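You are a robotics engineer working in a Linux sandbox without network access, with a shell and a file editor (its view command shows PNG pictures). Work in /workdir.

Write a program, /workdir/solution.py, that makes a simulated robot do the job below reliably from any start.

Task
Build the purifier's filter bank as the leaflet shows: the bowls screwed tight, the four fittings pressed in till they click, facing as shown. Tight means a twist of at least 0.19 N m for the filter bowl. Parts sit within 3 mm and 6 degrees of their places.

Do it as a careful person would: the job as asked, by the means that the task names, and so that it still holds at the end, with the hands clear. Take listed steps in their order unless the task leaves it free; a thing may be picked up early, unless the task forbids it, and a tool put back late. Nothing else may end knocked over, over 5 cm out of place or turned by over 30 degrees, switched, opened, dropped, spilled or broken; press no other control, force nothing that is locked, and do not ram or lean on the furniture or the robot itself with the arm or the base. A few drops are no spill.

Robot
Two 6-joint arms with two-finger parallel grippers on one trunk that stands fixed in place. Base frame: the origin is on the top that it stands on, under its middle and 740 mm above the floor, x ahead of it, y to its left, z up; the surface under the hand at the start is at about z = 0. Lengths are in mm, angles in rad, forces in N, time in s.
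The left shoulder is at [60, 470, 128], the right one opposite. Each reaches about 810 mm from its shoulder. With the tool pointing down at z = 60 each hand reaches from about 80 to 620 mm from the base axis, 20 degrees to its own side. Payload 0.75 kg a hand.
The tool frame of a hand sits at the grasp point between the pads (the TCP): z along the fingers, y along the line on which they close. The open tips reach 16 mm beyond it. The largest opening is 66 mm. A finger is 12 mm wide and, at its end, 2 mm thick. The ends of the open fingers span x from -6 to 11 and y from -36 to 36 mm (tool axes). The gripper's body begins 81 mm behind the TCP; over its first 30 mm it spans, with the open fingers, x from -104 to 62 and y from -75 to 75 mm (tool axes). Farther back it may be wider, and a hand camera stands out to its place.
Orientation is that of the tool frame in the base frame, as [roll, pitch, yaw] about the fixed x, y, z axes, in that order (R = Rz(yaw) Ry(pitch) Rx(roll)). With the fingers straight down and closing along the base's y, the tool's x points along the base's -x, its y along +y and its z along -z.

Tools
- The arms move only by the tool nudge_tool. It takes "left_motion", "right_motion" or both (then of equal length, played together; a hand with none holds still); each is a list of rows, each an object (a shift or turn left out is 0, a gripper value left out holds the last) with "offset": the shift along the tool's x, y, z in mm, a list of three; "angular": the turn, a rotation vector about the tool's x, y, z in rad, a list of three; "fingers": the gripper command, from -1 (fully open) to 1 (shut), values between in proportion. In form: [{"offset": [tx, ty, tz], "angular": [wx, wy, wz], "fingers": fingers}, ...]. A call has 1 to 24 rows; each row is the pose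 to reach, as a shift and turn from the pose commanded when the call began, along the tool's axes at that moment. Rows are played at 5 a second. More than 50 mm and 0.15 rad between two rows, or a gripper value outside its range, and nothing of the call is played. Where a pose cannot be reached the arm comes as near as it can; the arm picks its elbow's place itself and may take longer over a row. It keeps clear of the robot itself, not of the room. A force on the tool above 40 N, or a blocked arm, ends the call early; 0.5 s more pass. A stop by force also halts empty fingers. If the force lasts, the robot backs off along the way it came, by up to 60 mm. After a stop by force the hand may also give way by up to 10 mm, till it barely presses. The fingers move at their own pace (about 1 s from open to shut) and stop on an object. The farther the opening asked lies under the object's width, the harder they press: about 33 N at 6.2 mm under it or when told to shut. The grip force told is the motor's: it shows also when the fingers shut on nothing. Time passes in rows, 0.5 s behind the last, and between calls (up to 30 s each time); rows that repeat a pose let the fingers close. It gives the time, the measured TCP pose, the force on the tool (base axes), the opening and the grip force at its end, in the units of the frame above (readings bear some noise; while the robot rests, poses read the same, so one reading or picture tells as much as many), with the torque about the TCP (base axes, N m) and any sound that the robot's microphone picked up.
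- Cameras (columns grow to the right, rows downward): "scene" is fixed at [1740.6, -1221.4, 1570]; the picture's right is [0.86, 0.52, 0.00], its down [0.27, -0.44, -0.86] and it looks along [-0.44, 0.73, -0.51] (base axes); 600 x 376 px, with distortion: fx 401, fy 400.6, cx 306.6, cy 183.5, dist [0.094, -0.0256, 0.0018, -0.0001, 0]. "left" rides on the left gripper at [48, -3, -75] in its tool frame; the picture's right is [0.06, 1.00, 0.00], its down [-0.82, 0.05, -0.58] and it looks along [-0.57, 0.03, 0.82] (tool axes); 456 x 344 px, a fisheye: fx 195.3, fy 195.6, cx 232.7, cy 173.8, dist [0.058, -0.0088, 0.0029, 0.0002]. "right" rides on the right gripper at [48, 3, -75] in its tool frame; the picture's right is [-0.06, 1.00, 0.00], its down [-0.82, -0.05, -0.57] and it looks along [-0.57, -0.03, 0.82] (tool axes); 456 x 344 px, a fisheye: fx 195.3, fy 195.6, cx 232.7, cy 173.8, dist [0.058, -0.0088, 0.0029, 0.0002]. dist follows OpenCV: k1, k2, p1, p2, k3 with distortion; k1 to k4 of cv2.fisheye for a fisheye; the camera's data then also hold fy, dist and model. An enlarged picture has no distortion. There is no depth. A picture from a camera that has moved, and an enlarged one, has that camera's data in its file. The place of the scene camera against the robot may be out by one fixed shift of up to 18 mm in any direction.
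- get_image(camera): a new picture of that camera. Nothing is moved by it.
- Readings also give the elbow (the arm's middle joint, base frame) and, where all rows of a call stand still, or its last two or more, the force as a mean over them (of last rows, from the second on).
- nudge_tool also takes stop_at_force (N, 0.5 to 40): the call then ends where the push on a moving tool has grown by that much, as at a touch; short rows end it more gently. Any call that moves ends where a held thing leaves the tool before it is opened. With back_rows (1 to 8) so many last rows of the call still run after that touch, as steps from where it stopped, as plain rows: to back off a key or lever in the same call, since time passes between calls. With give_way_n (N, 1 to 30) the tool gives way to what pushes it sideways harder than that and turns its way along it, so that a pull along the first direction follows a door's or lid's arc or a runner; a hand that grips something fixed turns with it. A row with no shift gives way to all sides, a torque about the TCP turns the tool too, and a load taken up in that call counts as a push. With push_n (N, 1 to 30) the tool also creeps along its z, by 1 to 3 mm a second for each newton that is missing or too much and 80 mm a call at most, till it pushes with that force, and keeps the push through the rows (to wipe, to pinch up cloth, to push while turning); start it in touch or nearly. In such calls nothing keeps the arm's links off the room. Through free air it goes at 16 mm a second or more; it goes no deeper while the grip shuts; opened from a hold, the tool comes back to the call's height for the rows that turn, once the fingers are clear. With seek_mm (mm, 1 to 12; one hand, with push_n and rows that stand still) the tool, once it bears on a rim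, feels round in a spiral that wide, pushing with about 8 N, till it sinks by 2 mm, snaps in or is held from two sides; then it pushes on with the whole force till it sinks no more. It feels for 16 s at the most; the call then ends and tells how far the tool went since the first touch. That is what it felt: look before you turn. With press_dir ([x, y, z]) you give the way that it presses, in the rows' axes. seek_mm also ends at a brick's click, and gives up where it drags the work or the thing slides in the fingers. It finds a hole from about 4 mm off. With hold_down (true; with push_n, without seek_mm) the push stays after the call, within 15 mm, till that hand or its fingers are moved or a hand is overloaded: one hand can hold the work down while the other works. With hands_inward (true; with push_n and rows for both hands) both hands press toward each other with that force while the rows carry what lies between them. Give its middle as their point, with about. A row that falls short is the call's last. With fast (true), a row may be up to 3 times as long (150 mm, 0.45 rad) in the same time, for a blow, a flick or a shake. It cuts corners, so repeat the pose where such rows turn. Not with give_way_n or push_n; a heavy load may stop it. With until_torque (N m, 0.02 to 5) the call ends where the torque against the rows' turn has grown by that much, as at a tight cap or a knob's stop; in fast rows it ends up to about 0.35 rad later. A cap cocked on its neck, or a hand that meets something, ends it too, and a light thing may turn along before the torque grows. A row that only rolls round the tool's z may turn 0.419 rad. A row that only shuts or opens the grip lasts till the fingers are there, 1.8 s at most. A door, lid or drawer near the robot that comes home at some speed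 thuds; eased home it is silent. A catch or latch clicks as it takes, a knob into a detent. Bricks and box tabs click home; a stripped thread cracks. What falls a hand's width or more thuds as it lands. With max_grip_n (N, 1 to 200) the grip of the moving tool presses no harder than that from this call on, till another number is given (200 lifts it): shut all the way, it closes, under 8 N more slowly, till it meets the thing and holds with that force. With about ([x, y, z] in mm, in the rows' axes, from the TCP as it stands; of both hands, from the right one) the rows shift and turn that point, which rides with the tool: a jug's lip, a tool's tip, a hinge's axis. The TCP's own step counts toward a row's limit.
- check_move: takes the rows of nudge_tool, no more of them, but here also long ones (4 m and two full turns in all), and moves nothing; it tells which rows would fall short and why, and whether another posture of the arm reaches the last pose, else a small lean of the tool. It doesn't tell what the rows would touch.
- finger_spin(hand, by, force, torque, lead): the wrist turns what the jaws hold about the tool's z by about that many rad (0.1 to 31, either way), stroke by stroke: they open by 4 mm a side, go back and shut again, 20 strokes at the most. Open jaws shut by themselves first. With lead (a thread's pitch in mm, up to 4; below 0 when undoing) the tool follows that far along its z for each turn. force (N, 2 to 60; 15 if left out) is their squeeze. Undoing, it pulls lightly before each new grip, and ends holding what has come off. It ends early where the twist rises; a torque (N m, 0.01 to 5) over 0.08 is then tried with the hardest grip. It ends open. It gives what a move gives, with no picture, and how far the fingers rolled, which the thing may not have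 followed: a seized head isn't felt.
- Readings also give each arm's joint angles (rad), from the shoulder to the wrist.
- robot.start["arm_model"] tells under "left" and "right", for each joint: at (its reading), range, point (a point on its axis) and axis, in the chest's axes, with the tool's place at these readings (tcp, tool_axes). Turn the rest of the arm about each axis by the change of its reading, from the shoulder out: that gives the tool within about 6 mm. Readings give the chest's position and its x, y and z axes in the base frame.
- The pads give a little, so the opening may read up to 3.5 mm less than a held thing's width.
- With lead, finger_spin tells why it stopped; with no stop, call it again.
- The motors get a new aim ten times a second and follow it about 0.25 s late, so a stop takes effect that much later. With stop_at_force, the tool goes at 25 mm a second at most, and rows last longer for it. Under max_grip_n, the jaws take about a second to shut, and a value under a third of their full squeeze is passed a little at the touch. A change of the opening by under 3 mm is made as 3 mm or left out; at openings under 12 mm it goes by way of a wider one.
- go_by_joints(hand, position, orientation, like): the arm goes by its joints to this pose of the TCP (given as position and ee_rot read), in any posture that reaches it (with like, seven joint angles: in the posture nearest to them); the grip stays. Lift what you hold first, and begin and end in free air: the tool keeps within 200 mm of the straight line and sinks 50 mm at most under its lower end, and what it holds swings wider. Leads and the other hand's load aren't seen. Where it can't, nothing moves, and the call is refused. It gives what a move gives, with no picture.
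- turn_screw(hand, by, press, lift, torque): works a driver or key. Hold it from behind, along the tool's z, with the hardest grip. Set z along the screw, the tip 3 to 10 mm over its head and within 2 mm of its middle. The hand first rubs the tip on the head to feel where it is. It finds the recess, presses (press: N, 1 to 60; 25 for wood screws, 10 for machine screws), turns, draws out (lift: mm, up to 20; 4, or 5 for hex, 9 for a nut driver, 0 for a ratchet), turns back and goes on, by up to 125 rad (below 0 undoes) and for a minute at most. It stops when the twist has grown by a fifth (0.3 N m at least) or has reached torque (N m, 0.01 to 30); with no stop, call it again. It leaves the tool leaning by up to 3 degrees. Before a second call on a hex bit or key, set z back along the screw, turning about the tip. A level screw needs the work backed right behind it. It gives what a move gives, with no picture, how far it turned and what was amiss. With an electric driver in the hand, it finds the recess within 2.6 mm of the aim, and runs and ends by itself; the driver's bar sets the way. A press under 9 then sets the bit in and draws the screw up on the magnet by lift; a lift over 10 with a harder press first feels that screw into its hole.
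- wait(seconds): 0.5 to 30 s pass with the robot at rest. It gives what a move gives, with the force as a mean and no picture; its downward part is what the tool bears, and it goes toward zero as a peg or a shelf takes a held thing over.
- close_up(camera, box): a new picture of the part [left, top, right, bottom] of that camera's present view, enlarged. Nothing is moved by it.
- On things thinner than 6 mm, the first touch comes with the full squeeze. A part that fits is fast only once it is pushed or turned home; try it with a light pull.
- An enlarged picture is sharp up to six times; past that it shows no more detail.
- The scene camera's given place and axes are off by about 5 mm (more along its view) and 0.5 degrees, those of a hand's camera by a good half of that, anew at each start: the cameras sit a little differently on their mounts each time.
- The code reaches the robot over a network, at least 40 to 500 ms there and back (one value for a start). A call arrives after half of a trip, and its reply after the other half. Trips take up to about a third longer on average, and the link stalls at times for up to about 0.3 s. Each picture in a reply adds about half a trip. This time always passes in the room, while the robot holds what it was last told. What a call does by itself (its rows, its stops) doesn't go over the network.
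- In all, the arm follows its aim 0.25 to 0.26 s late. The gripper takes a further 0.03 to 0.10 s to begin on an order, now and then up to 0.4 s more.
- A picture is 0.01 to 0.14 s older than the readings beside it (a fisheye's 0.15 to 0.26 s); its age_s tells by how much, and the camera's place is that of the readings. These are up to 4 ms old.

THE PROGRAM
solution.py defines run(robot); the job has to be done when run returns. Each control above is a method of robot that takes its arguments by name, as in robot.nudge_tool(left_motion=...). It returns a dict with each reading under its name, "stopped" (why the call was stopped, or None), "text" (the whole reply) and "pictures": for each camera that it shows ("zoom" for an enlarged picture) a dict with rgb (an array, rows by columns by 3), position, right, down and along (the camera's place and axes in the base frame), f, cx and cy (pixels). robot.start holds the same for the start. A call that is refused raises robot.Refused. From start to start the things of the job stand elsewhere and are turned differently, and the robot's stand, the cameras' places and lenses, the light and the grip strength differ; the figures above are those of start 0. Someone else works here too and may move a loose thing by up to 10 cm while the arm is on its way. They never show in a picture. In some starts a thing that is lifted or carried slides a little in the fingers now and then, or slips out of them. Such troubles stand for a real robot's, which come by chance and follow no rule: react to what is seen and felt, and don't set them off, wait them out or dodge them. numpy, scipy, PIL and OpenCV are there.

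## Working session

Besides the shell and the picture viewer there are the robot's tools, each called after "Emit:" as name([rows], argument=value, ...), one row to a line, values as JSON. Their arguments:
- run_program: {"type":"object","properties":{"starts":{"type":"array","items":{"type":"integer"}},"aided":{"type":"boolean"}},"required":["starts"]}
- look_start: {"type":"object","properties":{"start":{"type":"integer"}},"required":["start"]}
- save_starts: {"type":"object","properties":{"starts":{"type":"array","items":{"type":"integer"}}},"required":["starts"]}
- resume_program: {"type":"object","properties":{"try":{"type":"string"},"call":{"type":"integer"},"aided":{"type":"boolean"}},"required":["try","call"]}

Start 0 reads:
time: 0.0
left_position: [352.6, 37.6, 217.9]
left_ee_rot: [3.13, -0.009, 3.14]
left_wrist_force: [0.6, 0.7, -0.5]
left_ft_torque: [0.02, 0.0, 0.02]
left_grip_width: 66.1
left_finger_force: 0.0
left_joint angles: [0.976, 0.73, 0.0, 0.482, 0.0, 1.946, 0.972]
left_elbow: [197.1, 268.1, 312.1]
right_position: [290.3, -203.7, 289.5]
right_ee_rot: [-3.135, -0.005, -3.141]
right_wrist_force: [0.6, 0.7, 0.2]
right_ft_torque: [-0.01, 0.0, -0.01]
right_grip_width: 66.1
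right_finger_force: 0.2
right_joint angles: [0.859, 0.002, 0.0, 1.363, 0.0, 1.785, 0.857]
right_elbow: [98.9, -424.1, 427.9]
chest position: [0.1, 0.1, 127.9]
chest axes: [[1.0, 0.0, 0.0], [0.0, 1.0, 0.0], [0.0, 0.0, 1.0]]
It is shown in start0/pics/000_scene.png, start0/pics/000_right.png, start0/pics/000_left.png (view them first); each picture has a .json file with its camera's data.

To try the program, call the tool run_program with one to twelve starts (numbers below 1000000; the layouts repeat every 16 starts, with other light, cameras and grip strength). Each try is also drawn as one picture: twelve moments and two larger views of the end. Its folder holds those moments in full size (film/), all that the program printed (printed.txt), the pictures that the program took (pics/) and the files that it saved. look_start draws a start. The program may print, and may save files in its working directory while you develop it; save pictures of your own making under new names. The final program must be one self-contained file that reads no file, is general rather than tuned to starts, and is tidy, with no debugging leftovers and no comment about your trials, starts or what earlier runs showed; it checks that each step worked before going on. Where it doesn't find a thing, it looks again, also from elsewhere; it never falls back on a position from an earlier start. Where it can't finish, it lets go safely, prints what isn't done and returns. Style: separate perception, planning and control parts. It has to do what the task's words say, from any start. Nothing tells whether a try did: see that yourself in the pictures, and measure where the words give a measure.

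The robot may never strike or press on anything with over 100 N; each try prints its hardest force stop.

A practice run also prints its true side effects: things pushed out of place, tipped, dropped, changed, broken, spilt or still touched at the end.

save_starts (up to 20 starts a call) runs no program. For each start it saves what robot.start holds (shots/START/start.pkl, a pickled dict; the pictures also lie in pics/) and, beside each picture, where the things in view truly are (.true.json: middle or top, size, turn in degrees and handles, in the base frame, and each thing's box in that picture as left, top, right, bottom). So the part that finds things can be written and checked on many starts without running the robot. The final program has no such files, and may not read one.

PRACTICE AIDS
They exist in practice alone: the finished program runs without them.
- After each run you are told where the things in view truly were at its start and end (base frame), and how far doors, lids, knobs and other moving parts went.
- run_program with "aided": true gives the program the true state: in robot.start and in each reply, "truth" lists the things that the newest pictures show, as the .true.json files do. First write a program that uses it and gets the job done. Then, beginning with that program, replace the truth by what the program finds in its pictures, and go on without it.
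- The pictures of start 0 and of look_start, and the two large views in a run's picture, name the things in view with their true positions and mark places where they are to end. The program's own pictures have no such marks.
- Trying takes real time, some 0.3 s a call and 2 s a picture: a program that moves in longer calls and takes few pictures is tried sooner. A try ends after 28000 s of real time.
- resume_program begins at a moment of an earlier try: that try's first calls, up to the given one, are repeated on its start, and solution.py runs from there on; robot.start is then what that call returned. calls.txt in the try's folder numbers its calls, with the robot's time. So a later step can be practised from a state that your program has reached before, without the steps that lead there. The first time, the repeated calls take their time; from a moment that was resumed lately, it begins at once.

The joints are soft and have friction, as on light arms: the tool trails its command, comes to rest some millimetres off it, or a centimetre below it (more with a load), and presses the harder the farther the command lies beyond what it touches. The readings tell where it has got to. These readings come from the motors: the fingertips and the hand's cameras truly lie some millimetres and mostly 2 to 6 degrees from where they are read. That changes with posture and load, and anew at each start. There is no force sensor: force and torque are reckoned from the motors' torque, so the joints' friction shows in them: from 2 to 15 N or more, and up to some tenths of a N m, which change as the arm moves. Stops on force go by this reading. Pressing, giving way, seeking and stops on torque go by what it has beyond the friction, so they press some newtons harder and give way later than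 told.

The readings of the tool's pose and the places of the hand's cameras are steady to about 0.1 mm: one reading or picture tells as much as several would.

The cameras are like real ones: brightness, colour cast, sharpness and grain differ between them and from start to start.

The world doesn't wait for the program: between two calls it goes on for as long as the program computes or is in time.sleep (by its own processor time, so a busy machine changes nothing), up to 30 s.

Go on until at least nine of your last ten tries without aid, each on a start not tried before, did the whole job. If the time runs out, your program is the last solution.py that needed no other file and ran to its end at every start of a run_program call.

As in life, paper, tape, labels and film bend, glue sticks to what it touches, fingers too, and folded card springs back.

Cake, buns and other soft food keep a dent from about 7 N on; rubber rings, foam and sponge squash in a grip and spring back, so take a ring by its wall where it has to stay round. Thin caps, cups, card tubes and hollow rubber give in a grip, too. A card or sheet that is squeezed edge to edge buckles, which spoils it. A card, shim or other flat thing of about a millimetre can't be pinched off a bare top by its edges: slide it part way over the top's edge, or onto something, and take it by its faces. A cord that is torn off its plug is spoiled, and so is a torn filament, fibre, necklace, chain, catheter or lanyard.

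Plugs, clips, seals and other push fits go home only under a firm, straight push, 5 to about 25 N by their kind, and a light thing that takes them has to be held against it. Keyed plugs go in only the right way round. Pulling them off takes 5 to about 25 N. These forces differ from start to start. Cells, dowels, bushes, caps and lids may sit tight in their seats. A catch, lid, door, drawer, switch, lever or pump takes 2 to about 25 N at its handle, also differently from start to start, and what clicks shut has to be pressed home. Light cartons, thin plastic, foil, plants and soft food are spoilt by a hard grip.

```bash
cd /workdir; ls -laR . | head -50; cat start0/pics/*.json; nproc; free -g; python3 -c "import cv2, scipy, numpy; print(cv2.__version__, scipy.__version__, numpy.__version__)"; pip list 2>/dev/null
```

```text
.:
total 16
drwxr-xr-x  4 agent agent 4096 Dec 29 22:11 .
drwxr-xr-x 22 root  root  4096 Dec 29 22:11 ..
drwxr-xr-x  2 agent agent 4096 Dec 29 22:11 pics
drwxr-xr-x  3 agent agent 4096 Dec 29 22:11 start0

./pics:
total 8
drwxr-xr-x 2 agent agent 4096 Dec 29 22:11 .
drwxr-xr-x 4 agent agent 4096 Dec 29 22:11 ..

./start0:
total 12
drwxr-xr-x 3 agent agent 4096 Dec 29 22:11 .
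drwxr-xr-x 4 agent agent 4096 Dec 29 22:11 ..
drwxr-xr-x 2 agent agent 4096 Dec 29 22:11 pics

./start0/pics:
total 920
drwxr-xr-x 2 agent agent   4096 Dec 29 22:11 .
drwxr-xr-x 3 agent agent   4096 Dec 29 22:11 ..
-rw-r--r-- 1 agent agent    268 Jan  1  1970 000_left.json
-rw-r--r-- 1 agent agent 266484 Jan  1  1970 000_left.png
-rw-r--r-- 1 agent agent    272 Jan  1  1970 000_right.json
-rw-r--r-- 1 agent agent 244159 Jan  1  1970 000_right.png
-rw-r--r-- 1 agent agent    275 Jan  1  1970 000_scene.json
-rw-r--r-- 1 agent agent 402808 Jan  1  1970 000_scene.png
{"position": [305.6, 34.4, 293.3], "right": [-0.0597, 0.9982, 0.0124], "down": [0.8224, 0.042, 0.5672], "along": [0.5656, 0.0441, -0.8234], "f": 195.3, "cx": 232.7, "cy": 173.8, "fy": 195.6, "dist": [0.058, -0.0088, 0.0029, 0.0002], "model": "fisheye", "age_s": 0.171}{"position": [242.6, -200.1, 365.1], "right": [0.0571, 0.9983, -0.0084], "down": [0.8211, -0.0422, 0.5693], "along": [0.568, -0.0394, -0.8221], "f": 195.3, "cx": 232.7, "cy": 173.8, "fy": 195.6, "dist": [0.058, -0.0088, 0.0029, 0.0002], "model": "fisheye", "age_s": 0.202}{"position": [1740.6, -1221.4, 1570.0], "right": [0.8556, 0.5176, 0.0], "down": [0.2659, -0.4395, -0.858], "along": [-0.4441, 0.7341, -0.5137], "f": 401.0, "cx": 306.6, "cy": 183.5, "fy": 400.6, "dist": [0.094, -0.0256, 0.0018, -0.0001, 0], "model": "radial", "age_s": 0.067}2
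               total        used        free      shared  buff/cache   available
Mem:               3           0           3           0           0           3
Swap:              0           0           0
4.12.0 1.16.1 2.3.5
```

View /workdir/start0/pics/000_scene.png

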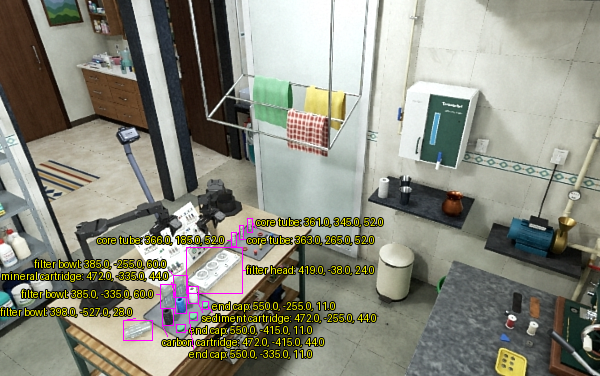

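View /workdir/start0/pics/000_right.png

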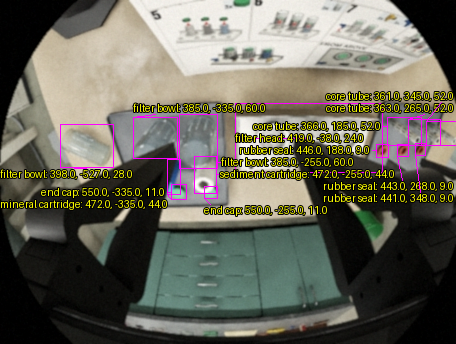

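View /workdir/start0/pics/000_left.png

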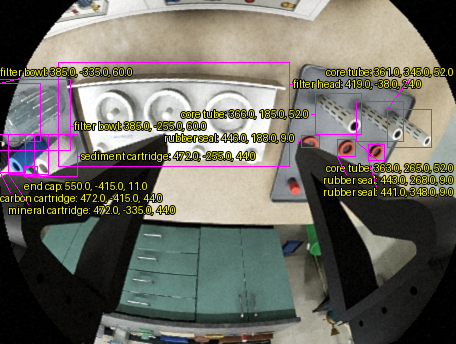

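Emit:
save_starts(starts=[0,1,2,3,4,5,6,7,8,9,10,11,12,13,14,15])

```text
shots/0: start.pkl, pics/000_scene.true.json, pics/000_right.true.json, pics/000_left.true.json
shots/1: start.pkl, pics/000_scene.true.json, pics/000_right.true.json, pics/000_left.true.json
shots/2: start.pkl, pics/000_scene.true.json, pics/000_right.true.json, pics/000_left.true.json
shots/3: start.pkl, pics/000_scene.true.json, pics/000_right.true.json, pics/000_left.true.json
shots/4: start.pkl, pics/000_scene.true.json, pics/000_right.true.json, pics/000_left.true.json
shots/5: start.pkl, pics/000_scene.true.json, pics/000_right.true.json, pics/000_left.true.json
shots/6: start.pkl, pics/000_scene.true.json, pics/000_right.true.json, pics/000_left.true.json
shots/7: start.pkl, pics/000_scene.true.json, pics/000_right.true.json, pics/000_left.true.json
shots/8: start.pkl, pics/000_scene.true.json, pics/000_right.true.json, pics/000_left.true.json
shots/9: start.pkl, pics/000_scene.true.json, pics/000_right.true.json, pics/000_left.true.json
shots/10: start.pkl, pics/000_scene.true.json, pics/000_right.true.json, pics/000_left.true.json
shots/11: start.pkl, pics/000_scene.true.json, pics/000_right.true.json, pics/000_left.true.json
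shots/12: start.pkl, pics/000_scene.true.json, pics/000_right.true.json, pics/000_left.true.json
shots/13: start.pkl, pics/000_scene.true.json, pics/000_right.true.json, pics/000_left.true.json
shots/14: start.pkl, pics/000_scene.true.json, pics/000_right.true.json, pics/000_left.true.json
shots/15: start.pkl, pics/000_scene.true.json, pics/000_right.true.json, pics/000_left.true.json
```

Emit:
look_start(start=1)

```text
time: 0.0
left_position: [333.1, 120.6, 261.4]
left_ee_rot: [3.131, -0.009, 3.14]
left_wrist_force: [0.2, 0.2, 0.2]
left_ft_torque: [-0.01, 0.03, 0.0]
left_grip_width: 65.9
left_finger_force: 0.0
left_joint angles: [0.908, 0.333, 0.0, 1.005, 0.0, 1.819, 0.904]
left_elbow: [155.0, 349.0, 392.1]
right_position: [295.2, -747.4, 207.7]
right_ee_rot: [3.116, -0.025, 3.142]
right_wrist_force: [0.0, -0.8, -0.1]
right_ft_torque: [0.0, -0.01, 0.03]
right_grip_width: 65.9
right_finger_force: 0.0
right_joint angles: [-0.867, 0.04, 0.0, 1.592, -0.002, 1.546, -0.867]
right_elbow: [105.8, -525.0, 425.0]
chest position: [0.1, 0.0, 128.1]
chest axes: [[1.0, 0.0, 0.0], [0.0, 1.0, 0.0], [0.0, 0.0, 1.0]]
pictures: runs/002_start1/pics/000_scene.png, runs/002_start1/pics/000_right.png, runs/002_start1/pics/000_left.png
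```

```bash
cd /workdir; ls -R shots/0 runs; cat shots/0/pics/*.true.json; python3 -c "
import pickle
s=pickle.load(open('shots/0/start.pkl','rb'))
for k,v in s.items():
    if k=='pictures':
        for c,p in v.items(): print(c,{a:(b if a!='rgb' else b.shape) for a,b in p.items()})
    else: print(k,repr(v))
"
```

```text
runs:
002_start1

runs/002_start1:
pics

runs/002_start1/pics:
000_left.json
000_left.png
000_right.json
000_right.png
000_scene.json
000_scene.png

shots/0:
pics
start.pkl

shots/0/pics:
000_left.json
000_left.png
000_left.true.json
000_right.json
000_right.png
000_right.true.json
000_scene.json
000_scene.png
000_scene.true.json
{"time_s": 0.0, "things": [{"name": "filter head", "centre": [419.0, -38.0, 24.0], "size": [300.0, 132.0, 47.0], "yaw": 91.0, "tilt": 0, "foot_top_z": [0.0, 47.0], "box": [58, 62, 289, 166]}, {"name": "core tube", "centre": [366.0, 185.0, 52.0], "size": [18.0, 18.0, 96.0], "yaw": 92.0, "tilt": 0, "foot_top_z": [4.0, 100.0], "box": [315, 93, 361, 134]}, {"name": "rubber seal", "centre": [446.0, 188.0, 9.0], "size": [32.0, 32.0, 9.0], "yaw": 92.0, "tilt": 0, "foot_top_z": [4.0, 13.0], "box": [301, 135, 319, 147]}, {"name": "sediment cartridge", "centre": [472.0, -255.0, 44.0], "size": [38.0, 38.0, 79.0], "yaw": 90.0, "tilt": 0, "foot_top_z": [4.0, 83.0], "box": [34, 134, 77, 176]}, {"name": "end cap", "centre": [550.0, -415.0, 11.0], "size": [34.0, 34.0, 14.0], "yaw": 90.0, "tilt": 0, "foot_top_z": [4.0, 18.0], "box": [24, 166, 37, 176]}, {"name": "core tube", "centre": [363.0, 265.0, 52.0], "size": [18.0, 18.0, 96.0], "yaw": 92.0, "tilt": 0, "foot_top_z": [4.0, 100.0], "box": [356, 101, 403, 141]}, {"name": "rubber seal", "centre": [443.0, 268.0, 9.0], "size": [32.0, 32.0, 9.0], "yaw": 92.0, "tilt": 0, "foot_top_z": [4.0, 13.0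], "box": [337, 139, 355, 156]}, {"name": "carbon cartridge", "centre": [472.0, -415.0, 44.0], "size": [38.0, 38.0, 79.0], "yaw": 90.0, "tilt": 0, "foot_top_z": [4.0, 83.0], "box": [-4, 134, 25, 172]}, {"name": "end cap", "centre": [550.0, -335.0, 11.0], "size": [34.0, 34.0, 14.0], "yaw": 90.0, "tilt": 0, "foot_top_z": [4.0, 18.0]}, {"name": "core tube", "centre": [361.0, 345.0, 52.0], "size": [18.0, 18.0, 96.0], "yaw": 92.0, "tilt": 0, "foot_top_z": [4.0, 100.0], "box": [387, 109, 431, 147]}, {"name": "rubber seal", "centre": [441.0, 348.0, 9.0], "size": [32.0, 32.0, 9.0], "yaw": 92.0, "tilt": 0, "foot_top_z": [4.0, 13.0], "box": [368, 144, 384, 160]}, {"name": "mineral cartridge", "centre": [472.0, -335.0, 44.0], "size": [38.0, 38.0, 79.0], "yaw": 90.0, "tilt": 0, "foot_top_z": [4.0, 83.0], "box": [8, 134, 48, 174]}, {"name": "end cap", "centre": [550.0, -255.0, 11.0], "size": [34.0, 34.0, 14.0], "yaw": 90.0, "tilt": 0, "foot_top_z": [4.0, 18.0]}, {"name": "filter bowl", "centre": [398.0, -527.0, 28.0], "size": [58.0, 58.0, 112.0], "yaw": 58.0, "tilt": 91, "foot_top_z": [-2.0, 58.0]}, {"name": "filter bowl", "centre": [385.0, -335.0, 60.0], "size": [58.0, 58.0, 112.0], "yaw": 90.0, "tilt": 0, "foot_top_z": [4.0, 116.0], "box": [-2, 83, 40, 141]}, {"name": "filter bowl", "centre": [385.0, -255.0, 60.0], "size": [58.0, 58.0, 112.0], "yaw": 90.0, "tilt": 0, "foot_top_z": [4.0, 116.0], "box": [-3, 79, 70, 150]}]}{"time_s": 0.0, "things": [{"name": "filter head", "centre": [419.0, -38.0, 24.0], "size": [300.0, 132.0, 47.0], "yaw": 91.0, "tilt": 0, "foot_top_z": [0.0, 47.0], "box": [235, 103, 382, 172]}, {"name": "core tube", "centre": [366.0, 185.0, 52.0], "size": [18.0, 18.0, 96.0], "yaw": 92.0, "tilt": 0, "foot_top_z": [4.0, 100.0], "box": [387, 117, 421, 145]}, {"name":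 "rubber seal", "centre": [446.0, 188.0, 9.0], "size": [32.0, 32.0, 9.0], "yaw": 92.0, "tilt": 0, "foot_top_z": [4.0, 13.0], "box": [376, 144, 388, 157]}, {"name": "sediment cartridge", "centre": [472.0, -255.0, 44.0], "size": [38.0, 38.0, 79.0], "yaw": 90.0, "tilt": 0, "foot_top_z": [4.0, 83.0], "box": [194, 156, 216, 193]}, {"name": "end cap", "centre": [550.0, -415.0, 11.0], "size": [34.0, 34.0, 14.0], "yaw": 90.0, "tilt": 0, "foot_top_z": [4.0, 18.0]}, {"name": "core tube", "centre": [363.0, 265.0, 52.0], "size": [18.0, 18.0, 96.0], "yaw": 92.0, "tilt": 0, "foot_top_z": [4.0, 100.0], "box": [408, 119, 440, 145]}, {"name": "rubber seal", "centre": [443.0, 268.0, 9.0], "size": [32.0, 32.0, 9.0], "yaw": 92.0, "tilt": 0, "foot_top_z": [4.0, 13.0], "box": [397, 144, 408, 156]}, {"name": "carbon cartridge", "centre": [472.0, -415.0, 44.0], "size": [38.0, 38.0, 79.0], "yaw": 90.0, "tilt": 0, "foot_top_z": [4.0, 83.0]}, {"name": "end cap", "centre": [550.0, -335.0, 11.0], "size": [34.0, 34.0, 14.0], "yaw": 90.0, "tilt": 0, "foot_top_z": [4.0, 18.0], "box": [171, 184, 186, 199]}, {"name": "core tube", "centre": [361.0, 345.0, 52.0], "size": [18.0, 18.0, 96.0], "yaw": 92.0, "tilt": 0, "foot_top_z": [4.0, 100.0], "box": [426, 121, 457, 145]}, {"name": "rubber seal", "centre": [441.0, 348.0, 9.0], "size": [32.0, 32.0, 9.0], "yaw": 92.0, "tilt": 0, "foot_top_z": [4.0, 13.0], "box": [415, 143, 425, 155]}, {"name": "mineral cartridge", "centre": [472.0, -335.0, 44.0], "size": [38.0, 38.0, 79.0], "yaw": 90.0, "tilt": 0, "foot_top_z": [4.0, 83.0], "box": [167, 159, 180, 194]}, {"name": "end cap", "centre": [550.0, -255.0, 11.0], "size": [34.0, 34.0, 14.0], "yaw": 90.0, "tilt": 0, "foot_top_z": [4.0, 18.0], "box": [204, 186, 217, 198]}, {"name": "filter bowl", "centre": [398.0, -527.0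, 28.0], "size": [58.0, 58.0, 112.0], "yaw": 58.0, "tilt": 91, "foot_top_z": [-2.0, 58.0], "box": [60, 124, 113, 167]}, {"name": "filter bowl", "centre": [385.0, -335.0, 60.0], "size": [58.0, 58.0, 112.0], "yaw": 90.0, "tilt": 0, "foot_top_z": [4.0, 116.0], "box": [133, 117, 177, 158]}, {"name": "filter bowl", "centre": [385.0, -255.0, 60.0], "size": [58.0, 58.0, 112.0], "yaw": 90.0, "tilt": 0, "foot_top_z": [4.0, 116.0], "box": [179, 114, 217, 168]}]}{"time_s": 0.0, "things": [{"name": "filter head", "centre": [419.0, -38.0, 24.0], "size": [300.0, 132.0, 47.0], "yaw": 91.0, "tilt": 0, "foot_top_z": [0.0, 47.0], "box": [186, 247, 242, 293]}, {"name": "core tube", "centre": [366.0, 185.0, 52.0], "size": [18.0, 18.0, 96.0], "yaw": 92.0, "tilt": 0, "foot_top_z": [4.0, 100.0], "box": [231, 232, 236, 246]}, {"name": "rubber seal", "centre": [446.0, 188.0, 9.0], "size": [32.0, 32.0, 9.0], "yaw": 92.0, "tilt": 0, "foot_top_z": [4.0, 13.0]}, {"name": "sediment cartridge", "centre": [472.0, -255.0, 44.0], "size": [38.0, 38.0, 79.0], "yaw": 90.0, "tilt": 0, "foot_top_z": [4.0, 83.0], "box": [188, 286, 198, 303]}, {"name": "end cap", "centre": [550.0, -415.0, 11.0], "size": [34.0, 34.0, 14.0], "yaw": 90.0, "tilt": 0, "foot_top_z": [4.0, 18.0], "box": [176, 324, 185, 332]}, {"name": "core tube", "centre": [363.0, 265.0, 52.0], "size": [18.0, 18.0, 96.0], "yaw": 92.0, "tilt": 0, "foot_top_z": [4.0, 100.0], "box": [239, 225, 243, 239]}, {"name": "rubber seal", "centre": [443.0, 268.0, 9.0], "size": [32.0, 32.0, 9.0], "yaw": 92.0, "tilt": 0, "foot_top_z": [4.0, 13.0]}, {"name": "carbon cartridge", "centre": [472.0, -415.0, 44.0], "size": [38.0, 38.0, 79.0], "yaw": 90.0, "tilt": 0, "foot_top_z": [4.0, 83.0], "box": [162, 308, 173, 325]}, {"name": "end cap", "centre": [550.0, -335.0, 11.0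], "size": [34.0, 34.0, 14.0], "yaw": 90.0, "tilt": 0, "foot_top_z": [4.0, 18.0], "box": [189, 312, 197, 320]}, {"name": "core tube", "centre": [361.0, 345.0, 52.0], "size": [18.0, 18.0, 96.0], "yaw": 92.0, "tilt": 0, "foot_top_z": [4.0, 100.0], "box": [247, 218, 252, 232]}, {"name": "rubber seal", "centre": [441.0, 348.0, 9.0], "size": [32.0, 32.0, 9.0], "yaw": 92.0, "tilt": 0, "foot_top_z": [4.0, 13.0]}, {"name": "mineral cartridge", "centre": [472.0, -335.0, 44.0], "size": [38.0, 38.0, 79.0], "yaw": 90.0, "tilt": 0, "foot_top_z": [4.0, 83.0], "box": [175, 297, 186, 313]}, {"name": "end cap", "centre": [550.0, -255.0, 11.0], "size": [34.0, 34.0, 14.0], "yaw": 90.0, "tilt": 0, "foot_top_z": [4.0, 18.0], "box": [202, 301, 208, 309]}, {"name": "filter bowl", "centre": [398.0, -527.0, 28.0], "size": [58.0, 58.0, 112.0], "yaw": 58.0, "tilt": 91, "foot_top_z": [-2.0, 58.0], "box": [123, 320, 152, 340]}, {"name": "filter bowl", "centre": [385.0, -335.0, 60.0], "size": [58.0, 58.0, 112.0], "yaw": 90.0, "tilt": 0, "foot_top_z": [4.0, 116.0], "box": [160, 284, 175, 308]}, {"name": "filter bowl", "centre": [385.0, -255.0, 60.0], "size": [58.0, 58.0, 112.0], "yaw": 90.0, "tilt": 0, "foot_top_z": [4.0, 116.0], "box": [173, 275, 187, 297]}]}stopped None
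text 'time: 0.0\nleft_position: [352.6, 37.6, 217.9]\nleft_ee_rot: [3.13, -0.009, 3.14]\nleft_wrist_force: [0.6, 0.7, -0.5]\nleft_ft_torque: [0.02, 0.0, 0.02]\nleft_grip_width: 66.1\nleft_finger_force: 0.0\nleft_joint angles: [0.976, 0.73, 0.0, 0.482, 0.0, 1.946, 0.972]\nleft_elbow: [197.1, 268.1, 312.1]\nright_position: [290.3, -203.7, 289.5]\nright_ee_rot: [-3.135, -0.005, -3.141]\nright_wrist_force: [0.6, 0.7, 0.2]\nright_ft_torque: [-0.01, 0.0, -0.01]\nright_grip_width: 66.1\nright_finger_force: 0.2\nright_joint angles: [0.859, 0.002, 0.0, 1.363, 0.0, 1.785, 0.857]\nright_elbow: [98.9, -424.1, 427.9]\nchest position: [0.1, 0.1, 127.9]\nchest axes: [[1.0, 0.0, 0.0], [0.0, 1.0, 0.0], [0.0, 0.0, 1.0]]'
time 0.0
left_position [352.6, 37.6, 217.9]
left_ee_rot [3.13, -0.009, 3.14]
left_wrist_force [0.6, 0.7, -0.5]
left_ft_torque [0.02, 0.0, 0.02]
left_grip_width 66.1
left_finger_force 0.0
left_joint angles [0.976, 0.73, 0.0, 0.482, 0.0, 1.946, 0.972]
left_elbow [197.1, 268.1, 312.1]
right_position [290.3, -203.7, 289.5]
right_ee_rot [-3.135, -0.005, -3.141]
right_wrist_force [0.6, 0.7, 0.2]
right_ft_torque [-0.01, 0.0, -0.01]
right_grip_width 66.1
right_finger_force 0.2
right_joint angles [0.859, 0.002, 0.0, 1.363, 0.0, 1.785, 0.857]
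right_elbow [98.9, -424.1, 427.9]
chest position [0.1, 0.1, 127.9]
chest axes [[1.0, 0.0, 0.0], [0.0, 1.0, 0.0], [0.0, 0.0, 1.0]]
scene {'position': array([ 1740.6, -1221.4,  1570. ]), 'right': array([0.8556, 0.5176, 0.    ]), 'down': array([ 0.2659, -0.4395, -0.858 ]), 'along': array([-0.4441,  0.7341, -0.5137]), 'f': 401.0, 'cx': 306.6, 'cy': 183.5, 'fy': 400.6, 'dist': array([ 0.094 , -0.0256,  0.0018, -0.0001,  0.    ]), 'model': 'radial', 'age_s': 0.067, 'rgb': (376, 600, 3)}
right {'position': array([ 242.6, -200.1,  365.1]), 'right': array([ 0.0571,  0.9983, -0.0084]), 'down': array([ 0.8211, -0.0422,  0.5693]), 'along': array([ 0.568 , -0.0394, -0.8221]), 'f': 195.3, 'cx': 232.7, 'cy': 173.8, 'fy': 195.6, 'dist': array([ 0.058 , -0.0088,  0.0029,  0.0002]), 'model': 'fisheye', 'age_s': 0.202, 'rgb': (344, 456, 3)}
left {'position': array([305.6,  34.4, 293.3]), 'right': array([-0.0597,  0.9982,  0.0124]), 'down': array([0.8224, 0.042 , 0.5672]), 'along': array([ 0.5656,  0.0441, -0.8234]), 'f': 195.3, 'cx': 232.7, 'cy': 173.8, 'fy': 195.6, 'dist': array([ 0.058 , -0.0088,  0.0029,  0.0002]), 'model': 'fisheye', 'age_s': 0.171, 'rgb': (344, 456, 3)}
arm_model {'left': {'at': [0.97564, 0.72955, 0.00017, 0.48136, 0.00052, 1.94604, 0.97285], 'range': [[-3.05433, 3.05433], [-1.81514, 1.22173], [0.0, 0.0], [0.03491, 3.10669], [-3.05433, 3.05433], [-1.8326, 2.19911], [-3.05433, 3.05433]], 'point': [[60.0, 470.0, -48.0], [60.0, 470.0, 0.0], [60.0, 470.0, 0.0], [197.0, 267.7, 184.0], [302.0, 112.6, 254.4], [354.4, 35.1, 289.6], [353.5, 36.4, 184.9]], 'axis': [[0.0, 0.0, -1.0], [0.8281, 0.5607, 0.0], [0.0, 0.0, 0.0], [0.8281, 0.5607, 0.0], [-0.5248, 0.775, -0.3521], [0.8282, 0.5605, -0.0005], [0.0091, -0.0125, 0.9999]], 'slides': [False, False, False, False, False, False,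 False], 'tcp': [352.7, 37.6, 89.9], 'tool_axes': [[-1.0, 0.0021, 0.0083], [0.0022, 0.9999, 0.0125], [-0.0083, 0.0125, -0.9999]]}, 'right': {'at': [0.85818, 0.00209, 0.0, 1.36328, -0.00017, 1.786, 0.85678], 'range': [[-3.05433, 3.05433], [-1.81514, 1.22173], [0.0, 0.0], [0.03491, 3.10669], [-3.05433, 3.05433], [-1.8326, 2.19911], [-3.05433, 3.05433]], 'point': [[60.0, -470.0, -48.0], [60.0, -470.0, 0.0], [60.0, -470.0, 0.0], [99.3, -424.5, 299.9], [227.4, -276.3, 340.7], [291.4, -202.2, 361.1], [290.7, -203.0, 256.3]], 'axis': [[0.0, 0.0, 1.0], [-0.7567, 0.6538, 0.0], [0.0, 0.0, 0.0], [-0.7567, 0.6538, 0.0], [0.6401, 0.7408, 0.2039], [-0.7566, 0.6538, -0.0002], [-0.0063, -0.0076, -1.0]], 'slides': [False, False, False, False, False, False, False], 'tcp': [290.2, -203.7, 161.4], 'tool_axes': [[-1.0, -0.0006, 0.0055], [-0.0007, 1.0, -0.0076], [-0.0055, -0.0076, -1.0]]}}
```

View /workdir/runs/002_start1/pics/000_scene.png

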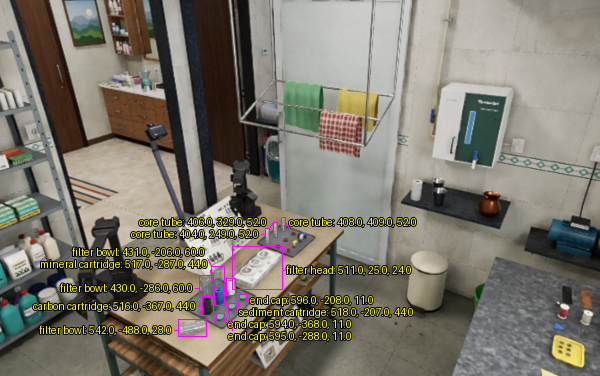

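```bash
cd /workdir; mkdir -p view; cat > tools.py <<'EOF'
import pickle, json, numpy as np, cv2
def load(s):
    return pickle.load(open(f'/workdir/shots/{s}/start.pkl','rb'))
def truth(s):
    return json.load(open(f'/workdir/shots/{s}/pics/000_scene.true.json'))['things']
def save(name,rgb,scale=1):
    if scale!=1: rgb=cv2.resize(rgb,None,fx=scale,fy=scale,interpolation=cv2.INTER_CUBIC)
    cv2.imwrite('/workdir/view/'+name,cv2.cvtColor(rgb,cv2.COLOR_RGB2BGR))
EOF
python3 -c "
from tools import *
for s in range(16):
    st=load(s)
    print('---',s,st['left_position'],st['right_position'], st['pictures']['scene']['position'])
    for t in truth(s):
        print('   ',t['name'],t['centre'],t['yaw'],t['tilt'], {k:v for k,v in t.items() if k not in ('name','centre','yaw','tilt','size','foot_top_z','box')})
st=load(0)
save('l0.png',st['pictures']['left']['rgb'],3)
save('r0.png',st['pictures']['right']['rgb'],3)
save('s0.png',st['pictures']['scene']['rgb'][170:376,40:340],4)
"
```

```text
--- 0 [352.6, 37.6, 217.9] [290.3, -203.7, 289.5] [ 1740.6 -1221.4  1570. ]
    filter head [419.0, -38.0, 24.0] 91.0 0 {}
    core tube [366.0, 185.0, 52.0] 92.0 0 {}
    rubber seal [446.0, 188.0, 9.0] 92.0 0 {}
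    sediment cartridge [472.0, -255.0, 44.0] 90.0 0 {}
    end cap [550.0, -415.0, 11.0] 90.0 0 {}
    core tube [363.0, 265.0, 52.0] 92.0 0 {}
    rubber seal [443.0, 268.0, 9.0] 92.0 0 {}
    carbon cartridge [472.0, -415.0, 44.0] 90.0 0 {}
    end cap [550.0, -335.0, 11.0] 90.0 0 {}
    core tube [361.0, 345.0, 52.0] 92.0 0 {}
    rubber seal [441.0, 348.0, 9.0] 92.0 0 {}
    mineral cartridge [472.0, -335.0, 44.0] 90.0 0 {}
    end cap [550.0, -255.0, 11.0] 90.0 0 {}
    filter bowl [398.0, -527.0, 28.0] 58.0 91 {}
    filter bowl [385.0, -335.0, 60.0] 90.0 0 {}
    filter bowl [385.0, -255.0, 60.0] 90.0 0 {}
--- 1 [333.1, 120.6, 261.4] [295.2, -747.4, 207.7] [ 1742.7 -1424.   1429.3]
    filter head [511.0, 25.0, 24.0] 94.0 0 {}
    core tube [404.0, 249.0, 52.0] 89.0 0 {}
    rubber seal [484.0, 248.0, 9.0] 89.0 0 {}
    sediment cartridge [518.0, -207.0, 44.0] 89.0 0 {}
    end cap [594.0, -368.0, 11.0] 89.0 0 {}
    core tube [406.0, 329.0, 52.0] 89.0 0 {}
    carbon cartridge [516.0, -367.0, 44.0] 89.0 0 {}
    end cap [595.0, -288.0, 11.0] 89.0 0 {}
    core tube [408.0, 409.0, 52.0] 89.0 0 {}
    mineral cartridge [517.0, -287.0, 44.0] 89.0 0 {}
    end cap [596.0, -208.0, 11.0] 89.0 0 {}
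    filter bowl [542.0, -488.0, 28.0] 48.0 91 {}
    filter bowl [430.0, -286.0, 60.0] 89.0 0 {}
    filter bowl [431.0, -206.0, 60.0] 89.0 0 {}
    inlet elbow [573.0, 403.0, 25.0] 89.0 0 {}
    outlet elbow [571.0, 298.0, 25.0] 89.0 0 {}
--- 2 [346.0, 76.4, 218.3] [321.9, -149.1, 243.9] [-68.4  17.1 650.8]
    filter head [524.0, 23.0, 24.0] 89.0 0 {}
    core tube [409.0, 269.0, 52.0] 83.0 0 {}
    rubber seal [489.0, 259.0, 9.0] 83.0 0 {}
    sediment cartridge [522.0, -205.0, 44.0] 90.0 0 {}
    end cap [600.0, -365.0, 11.0] 90.0 0 {}
    core tube [419.0, 349.0, 52.0] 83.0 0 {}
    rubber seal [498.0, 339.0, 9.0] 83.0 0 {}
    carbon cartridge [522.0, -365.0, 44.0] 90.0 0 {}
    end cap [600.0, -285.0, 11.0] 90.0 0 {}
    core tube [429.0, 428.0, 52.0] 83.0 0 {}
    rubber seal [508.0, 418.0, 9.0] 83.0 0 {}
    mineral cartridge [522.0, -285.0, 44.0] 90.0 0 {}
    end cap [600.0, -205.0, 11.0] 90.0 0 {}
    filter bowl [435.0, -365.0, 60.0] 90.0 0 {}
    filter bowl [435.0, -285.0, 60.0] 90.0 0 {}
    filter bowl [435.0, -205.0, 60.0] 90.0 0 {}
--- 3 [349.0, 61.2, 219.1] [286.6, -207.7, 318.3] [2165.  -879.3 1429.8]
    filter head [461.0, -33.0, 24.0] 89.0 0 {}
    core tube [417.0, 189.0, 52.0] 90.0 0 {}
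    rubber seal [497.0, 189.0, 9.0] 90.0 0 {}
    sediment cartridge [522.0, -255.0, 44.0] 90.0 0 {}
    end cap [600.0, -415.0, 11.0] 90.0 0 {}
    core tube [417.0, 269.0, 52.0] 90.0 0 {}
    rubber seal [497.0, 269.0, 9.0] 90.0 0 {}
    carbon cartridge [522.0, -415.0, 44.0] 90.0 0 {}
    end cap [600.0, -335.0, 11.0] 90.0 0 {}
    core tube [416.0, 349.0, 52.0] 90.0 0 {}
    mineral cartridge [522.0, -335.0, 44.0] 90.0 0 {}
    end cap [600.0, -255.0, 11.0] 90.0 0 {}
    filter bowl [442.0, -431.0, 60.0] 49.0 0 {}
    filter bowl [435.0, -335.0, 60.0] 90.0 0 {}
    filter bowl [435.0, -255.0, 60.0] 90.0 0 {}
    inlet elbow [581.0, 347.0, 25.0] 90.0 0 {}
--- 4 [347.1, 69.9, 219.5] [302.6, -184.1, 282.9] [ 1780.7 -1236.1  1422.1]
    filter head [404.0, -33.0, 24.0] 83.0 0 {}
    core tube [362.0, 201.0, 52.0] 89.0 0 {}
    rubber seal [442.0, 199.0, 9.0] 89.0 0 {}
    sediment cartridge [472.0, -255.0, 44.0] 90.0 0 {}
    end cap [550.0, -415.0, 11.0] 90.0 0 {}
    core tube [363.0, 281.0, 52.0] 89.0 0 {}
    rubber seal [443.0, 279.0, 9.0] 89.0 0 {}
    carbon cartridge [472.0, -415.0, 44.0] 90.0 0 {}
    end cap [550.0, -335.0, 11.0] 90.0 0 {}
    core tube [365.0, 361.0, 52.0] 89.0 0 {}
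    rubber seal [445.0, 359.0, 9.0] 89.0 0 {}
    mineral cartridge [472.0, -335.0, 44.0] 90.0 0 {}
    end cap [550.0, -255.0, 11.0] 90.0 0 {}
    filter bowl [347.0, -513.0, 28.0] -147.0 91 {}
    filter bowl [385.0, -335.0, 60.0] 90.0 0 {}
    filter bowl [385.0, -255.0, 60.0] 90.0 0 {}
--- 5 [344.8, 82.0, 244.0] [381.4, -258.0, 221.0] [ 1506.6 -1300.2  1379.8]
    filter head [461.0, -27.0, 24.0] 101.0 0 {}
    core tube [435.0, 218.0, 52.0] 86.0 0 {}
    rubber seal [515.0, 212.0, 9.0] 86.0 0 {}
    sediment cartridge [522.0, -255.0, 44.0] 90.0 0 {}
    end cap [600.0, -415.0, 11.0] 90.0 0 {}
    core tube [441.0, 298.0, 52.0] 86.0 0 {}
    rubber seal [521.0, 292.0, 9.0] 86.0 0 {}
    carbon cartridge [522.0, -415.0, 44.0] 90.0 0 {}
    end cap [600.0, -335.0, 11.0] 90.0 0 {}
    core tube [447.0, 378.0, 52.0] 86.0 0 {}
    rubber seal [527.0, 372.0, 9.0] 86.0 0 {}
    mineral cartridge [522.0, -335.0, 44.0] 90.0 0 {}
    end cap [600.0, -255.0, 11.0] 90.0 0 {}
    filter bowl [452.0, -431.0, 60.0] -104.0 0 {}
    filter bowl [435.0, -335.0, 60.0] 90.0 0 {}
    filter bowl [435.0, -255.0, 60.0] 90.0 0 {}
--- 6 [358.9, 679.9, 258.2] [290.9, -751.7, 208.3] [ 1652.5 -1871.   1334.8]
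    filter head [485.0, 16.0, 24.0] 84.0 0 {}
    core tube [424.0, 267.0, 52.0] 83.0 0 {}
    rubber seal [503.0, 257.0, 9.0] 83.0 0 {}
    sediment cartridge [505.0, -220.0, 44.0] 91.0 0 {}
    end cap [585.0, -379.0, 11.0] 91.0 0 {}
    core tube [433.0, 346.0, 52.0] 83.0 0 {}
    rubber seal [513.0, 337.0, 9.0] 83.0 0 {}
    carbon cartridge [507.0, -380.0, 44.0] 91.0 0 {}
    end cap [584.0, -299.0, 11.0] 91.0 0 {}
    core tube [443.0, 426.0, 52.0] 83.0 0 {}
    mineral cartridge [506.0, -300.0, 44.0] 91.0 0 {}
    end cap [582.0, -219.0, 11.0] 91.0 0 {}
    filter bowl [421.0, -382.0, 60.0] 91.0 0 {}
    filter bowl [419.0, -302.0, 60.0] 91.0 0 {}
    filter bowl [418.0, -222.0, 60.0] 91.0 0 {}
    pressure gauge [601.0, 356.0, 37.0] 83.0 0 {}
--- 7 [346.1, 75.1, 247.5] [318.1, -156.5, 259.2] [ 1995.2 -1104.7  1486.1]
    filter head [501.0, 13.0, 24.0] 95.0 0 {}
    core tube [440.0, 251.0, 52.0] 92.0 0 {}
    sediment cartridge [522.0, -205.0, 44.0] 90.0 0 {}
    end cap [600.0, -365.0, 11.0] 90.0 0 {}
    core tube [437.0, 331.0, 52.0] 92.0 0 {}
    carbon cartridge [522.0, -365.0, 44.0] 90.0 0 {}
    end cap [600.0, -285.0, 11.0] 90.0 0 {}
    core tube [433.0, 410.0, 52.0] 92.0 0 {}
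    rubber seal [513.0, 414.0, 9.0] 92.0 0 {}
    mineral cartridge [522.0, -285.0, 44.0] 90.0 0 {}
    end cap [600.0, -205.0, 11.0] 90.0 0 {}
    filter bowl [378.0, -523.0, 28.0] -110.0 91 {}
    filter bowl [435.0, -285.0, 60.0] 90.0 0 {}
    filter bowl [435.0, -205.0, 60.0] 90.0 0 {}
    inlet elbow [598.0, 415.0, 25.0] 92.0 0 {}
    outlet elbow [603.0, 310.0, 25.0] 92.0 0 {}
--- 8 [345.4, 80.8, 219.2] [362.0, -209.6, 220.7] [-69.2 -14.9 649.3]
    filter head [452.0, -30.0, 24.0] 95.0 0 {}
    core tube [441.0, 200.0, 52.0] 86.0 0 {}
    rubber seal [520.0, 195.0, 9.0] 86.0 0 {}
    sediment cartridge [522.0, -255.0, 44.0] 90.0 0 {}
    core tube [446.0, 279.0, 52.0] 86.0 0 {}
    rubber seal [525.0, 274.0, 9.0] 86.0 0 {}
    carbon cartridge [522.0, -415.0, 44.0] 90.0 0 {}
    end cap [600.0, -335.0, 11.0] 90.0 0 {}
    core tube [450.0, 359.0, 52.0] 86.0 0 {}
    rubber seal [530.0, 354.0, 9.0] 86.0 0 {}
    mineral cartridge [522.0, -335.0, 44.0] 90.0 0 {}
    end cap [600.0, -255.0, 11.0] 90.0 0 {}
    filter bowl [461.0, -520.0, 28.0] 22.0 91 {}
    filter bowl [435.0, -335.0, 60.0] 90.0 0 {}
    filter bowl [435.0, -255.0, 60.0] 90.0 0 {}
    inlet elbow [615.0, 346.0, 25.0] 86.0 0 {}
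--- 9 [353.2, 685.8, 207.7] [301.6, -185.8, 279.5] [2185.6 -962.4 1298. ]
    filter head [534.0, 19.0, 24.0] 94.0 0 {}
    core tube [454.0, 252.0, 52.0] 93.0 0 {}
    rubber seal [534.0, 256.0, 9.0] 93.0 0 {}
    sediment cartridge [522.0, -205.0, 44.0] 90.0 0 {}
    end cap [600.0, -365.0, 11.0] 90.0 0 {}
    core tube [450.0, 332.0, 52.0] 93.0 0 {}
    rubber seal [530.0, 336.0, 9.0] 93.0 0 {}
    carbon cartridge [522.0, -365.0, 44.0] 90.0 0 {}
    end cap [600.0, -285.0, 11.0] 90.0 0 {}
    core tube [447.0, 412.0, 52.0] 93.0 0 {}
    mineral cartridge [522.0, -285.0, 44.0] 90.0 0 {}
    end cap [600.0, -205.0, 11.0] 90.0 0 {}
    filter bowl [482.0, -506.0, 28.0] -176.0 91 {}
    filter bowl [435.0, -285.0, 60.0] 90.0 0 {}
    filter bowl [435.0, -205.0, 60.0] 90.0 0 {}
    outlet elbow [616.0, 312.0, 25.0] 93.0 0 {}
--- 10 [341.6, 94.9, 219.3] [295.1, -747.6, 207.7] [ 1490.9 -1534.5  1402. ]
    filter head [453.0, 23.0, 24.0] 88.0 0 {}
    core tube [423.0, 260.0, 52.0] 89.0 0 {}
    sediment cartridge [522.0, -205.0, 44.0] 90.0 0 {}
    end cap [600.0, -365.0, 11.0] 90.0 0 {}
    core tube [425.0, 340.0, 52.0] 89.0 0 {}
    carbon cartridge [522.0, -365.0, 44.0] 90.0 0 {}
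    end cap [600.0, -285.0, 11.0] 90.0 0 {}
    core tube [427.0, 420.0, 52.0] 89.0 0 {}
    mineral cartridge [522.0, -285.0, 44.0] 90.0 0 {}
    end cap [600.0, -205.0, 11.0] 90.0 0 {}
    filter bowl [458.0, -489.0, 28.0] -169.0 91 {}
    filter bowl [435.0, -285.0, 60.0] 90.0 0 {}
    filter bowl [435.0, -205.0, 60.0] 90.0 0 {}
    inlet elbow [592.0, 414.0, 25.0] 89.0 0 {}
    pressure gauge [591.0, 366.0, 37.0] 89.0 0 {}
    flush stopper [588.0, 248.0, 21.0] 89.0 0 {}
--- 11 [282.4, 69.3, 274.2] [286.8, -207.9, 315.6] [ 1727.6 -1234.7  1310.3]
    filter head [454.0, 20.0, 24.0] 88.0 0 {}
    core tube [364.0, 262.0, 52.0] 85.0 0 {}
    rubber seal [443.0, 255.0, 9.0] 85.0 0 {}
    sediment cartridge [472.0, -205.0, 44.0] 90.0 0 {}
    end cap [550.0, -365.0, 11.0] 90.0 0 {}
    core tube [370.0, 341.0, 52.0] 85.0 0 {}
    rubber seal [450.0, 335.0, 9.0] 85.0 0 {}
    carbon cartridge [472.0, -365.0, 44.0] 90.0 0 {}
    end cap [550.0, -285.0, 11.0] 90.0 0 {}
    core tube [376.0, 421.0, 52.0] 85.0 0 {}
    rubber seal [456.0, 415.0, 9.0] 85.0 0 {}
    mineral cartridge [472.0, -285.0, 44.0] 90.0 0 {}
    end cap [550.0, -205.0, 11.0] 90.0 0 {}
    filter bowl [425.0, -488.0, 28.0] -179.0 91 {}
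    filter bowl [385.0, -285.0, 60.0] 90.0 0 {}
    filter bowl [385.0, -205.0, 60.0] 90.0 0 {}
--- 12 [338.7, 103.7, 218.6] [290.0, -203.6, 301.9] [ 1915.  -1169.6  1297.3]
    filter head [448.0, 16.0, 24.0] 93.0 0 {}
    core tube [423.0, 268.0, 52.0] 85.0 0 {}
    rubber seal [502.0, 262.0, 9.0] 85.0 0 {}
    sediment cartridge [522.0, -205.0, 44.0] 90.0 0 {}
    end cap [600.0, -365.0, 11.0] 90.0 0 {}
    core tube [430.0, 348.0, 52.0] 85.0 0 {}
    carbon cartridge [522.0, -365.0, 44.0] 90.0 0 {}
    end cap [600.0, -285.0, 11.0] 90.0 0 {}
    core tube [436.0, 428.0, 52.0] 85.0 0 {}
    mineral cartridge [522.0, -285.0, 44.0] 90.0 0 {}
    end cap [600.0, -205.0, 11.0] 90.0 0 {}
    filter bowl [458.0, -475.0, 28.0] -39.0 91 {}
    filter bowl [435.0, -285.0, 60.0] 90.0 0 {}
    filter bowl [435.0, -205.0, 60.0] 90.0 0 {}
    outlet elbow [592.0, 307.0, 25.0] 85.0 0 {}
    pressure gauge [596.0, 364.0, 37.0] 85.0 0 {}
--- 13 [329.4, 129.2, 243.8] [295.9, -746.9, 208.5] [ 1408.  -1916.9  1483.2]
    filter head [513.0, 20.0, 24.0] 80.0 0 {}
    core tube [439.0, 260.0, 52.0] 85.0 0 {}
    rubber seal [519.0, 253.0, 9.0] 85.0 0 {}
    sediment cartridge [522.0, -205.0, 44.0] 90.0 0 {}
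    end cap [600.0, -365.0, 11.0] 90.0 0 {}
    core tube [446.0, 340.0, 52.0] 85.0 0 {}
    carbon cartridge [522.0, -365.0, 44.0] 90.0 0 {}
    end cap [600.0, -285.0, 11.0] 90.0 0 {}
    core tube [454.0, 420.0, 52.0] 85.0 0 {}
    mineral cartridge [522.0, -285.0, 44.0] 90.0 0 {}
    end cap [600.0, -205.0, 11.0] 90.0 0 {}
    filter bowl [458.0, -458.0, 28.0] 179.0 91 {}
    filter bowl [435.0, -285.0, 60.0] 90.0 0 {}
    filter bowl [435.0, -205.0, 60.0] 90.0 0 {}
    outlet elbow [608.0, 298.0, 25.0] 85.0 0 {}
    pressure gauge [613.0, 355.0, 37.0] 85.0 0 {}
--- 14 [353.1, 32.7, 217.4] [294.2, -197.6, 314.1] [ 1824.9 -1576.4  1553.8]
    filter head [404.0, -28.0, 24.0] 92.0 0 {}
    core tube [359.0, 208.0, 52.0] 89.0 0 {}
    rubber seal [439.0, 206.0, 9.0] 89.0 0 {}
    sediment cartridge [472.0, -255.0, 44.0] 90.0 0 {}
    end cap [550.0, -415.0, 11.0] 90.0 0 {}
    core tube [360.0, 288.0, 52.0] 89.0 0 {}
    rubber seal [440.0, 286.0, 9.0] 89.0 0 {}
    carbon cartridge [472.0, -415.0, 44.0] 90.0 0 {}
    end cap [550.0, -335.0, 11.0] 90.0 0 {}
    core tube [361.0, 368.0, 52.0] 89.0 0 {}
    rubber seal [441.0, 366.0, 9.0] 89.0 0 {}
    mineral cartridge [472.0, -335.0, 44.0] 90.0 0 {}
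    end cap [550.0, -255.0, 11.0] 90.0 0 {}
    filter bowl [425.0, -516.0, 28.0] -29.0 91 {}
    filter bowl [385.0, -335.0, 60.0] 90.0 0 {}
    filter bowl [385.0, -255.0, 60.0] 90.0 0 {}
--- 15 [346.7, 74.0, 219.2] [357.0, -218.7, 220.4] [ 1642.8 -1250.   1556.1]
    filter head [443.0, 27.0, 24.0] 93.0 0 {}
    core tube [440.0, 261.0, 52.0] 93.0 0 {}
    rubber seal [520.0, 265.0, 9.0] 93.0 0 {}
    sediment cartridge [511.0, -227.0, 44.0] 92.0 0 {}
    end cap [593.0, -384.0, 11.0] 92.0 0 {}
    core tube [435.0, 341.0, 52.0] 93.0 0 {}
    rubber seal [515.0, 345.0, 9.0] 93.0 0 {}
    carbon cartridge [515.0, -387.0, 44.0] 92.0 0 {}
    end cap [591.0, -304.0, 11.0] 92.0 0 {}
    core tube [430.0, 420.0, 52.0] 93.0 0 {}
    rubber seal [510.0, 425.0, 9.0] 93.0 0 {}
    mineral cartridge [513.0, -307.0, 44.0] 92.0 0 {}
    end cap [589.0, -224.0, 11.0] 92.0 0 {}
    filter bowl [447.0, -482.0, 28.0] -135.0 91 {}
    filter bowl [426.0, -309.0, 60.0] 92.0 0 {}
    filter bowl [424.0, -229.0, 60.0] 92.0 0 {}
```

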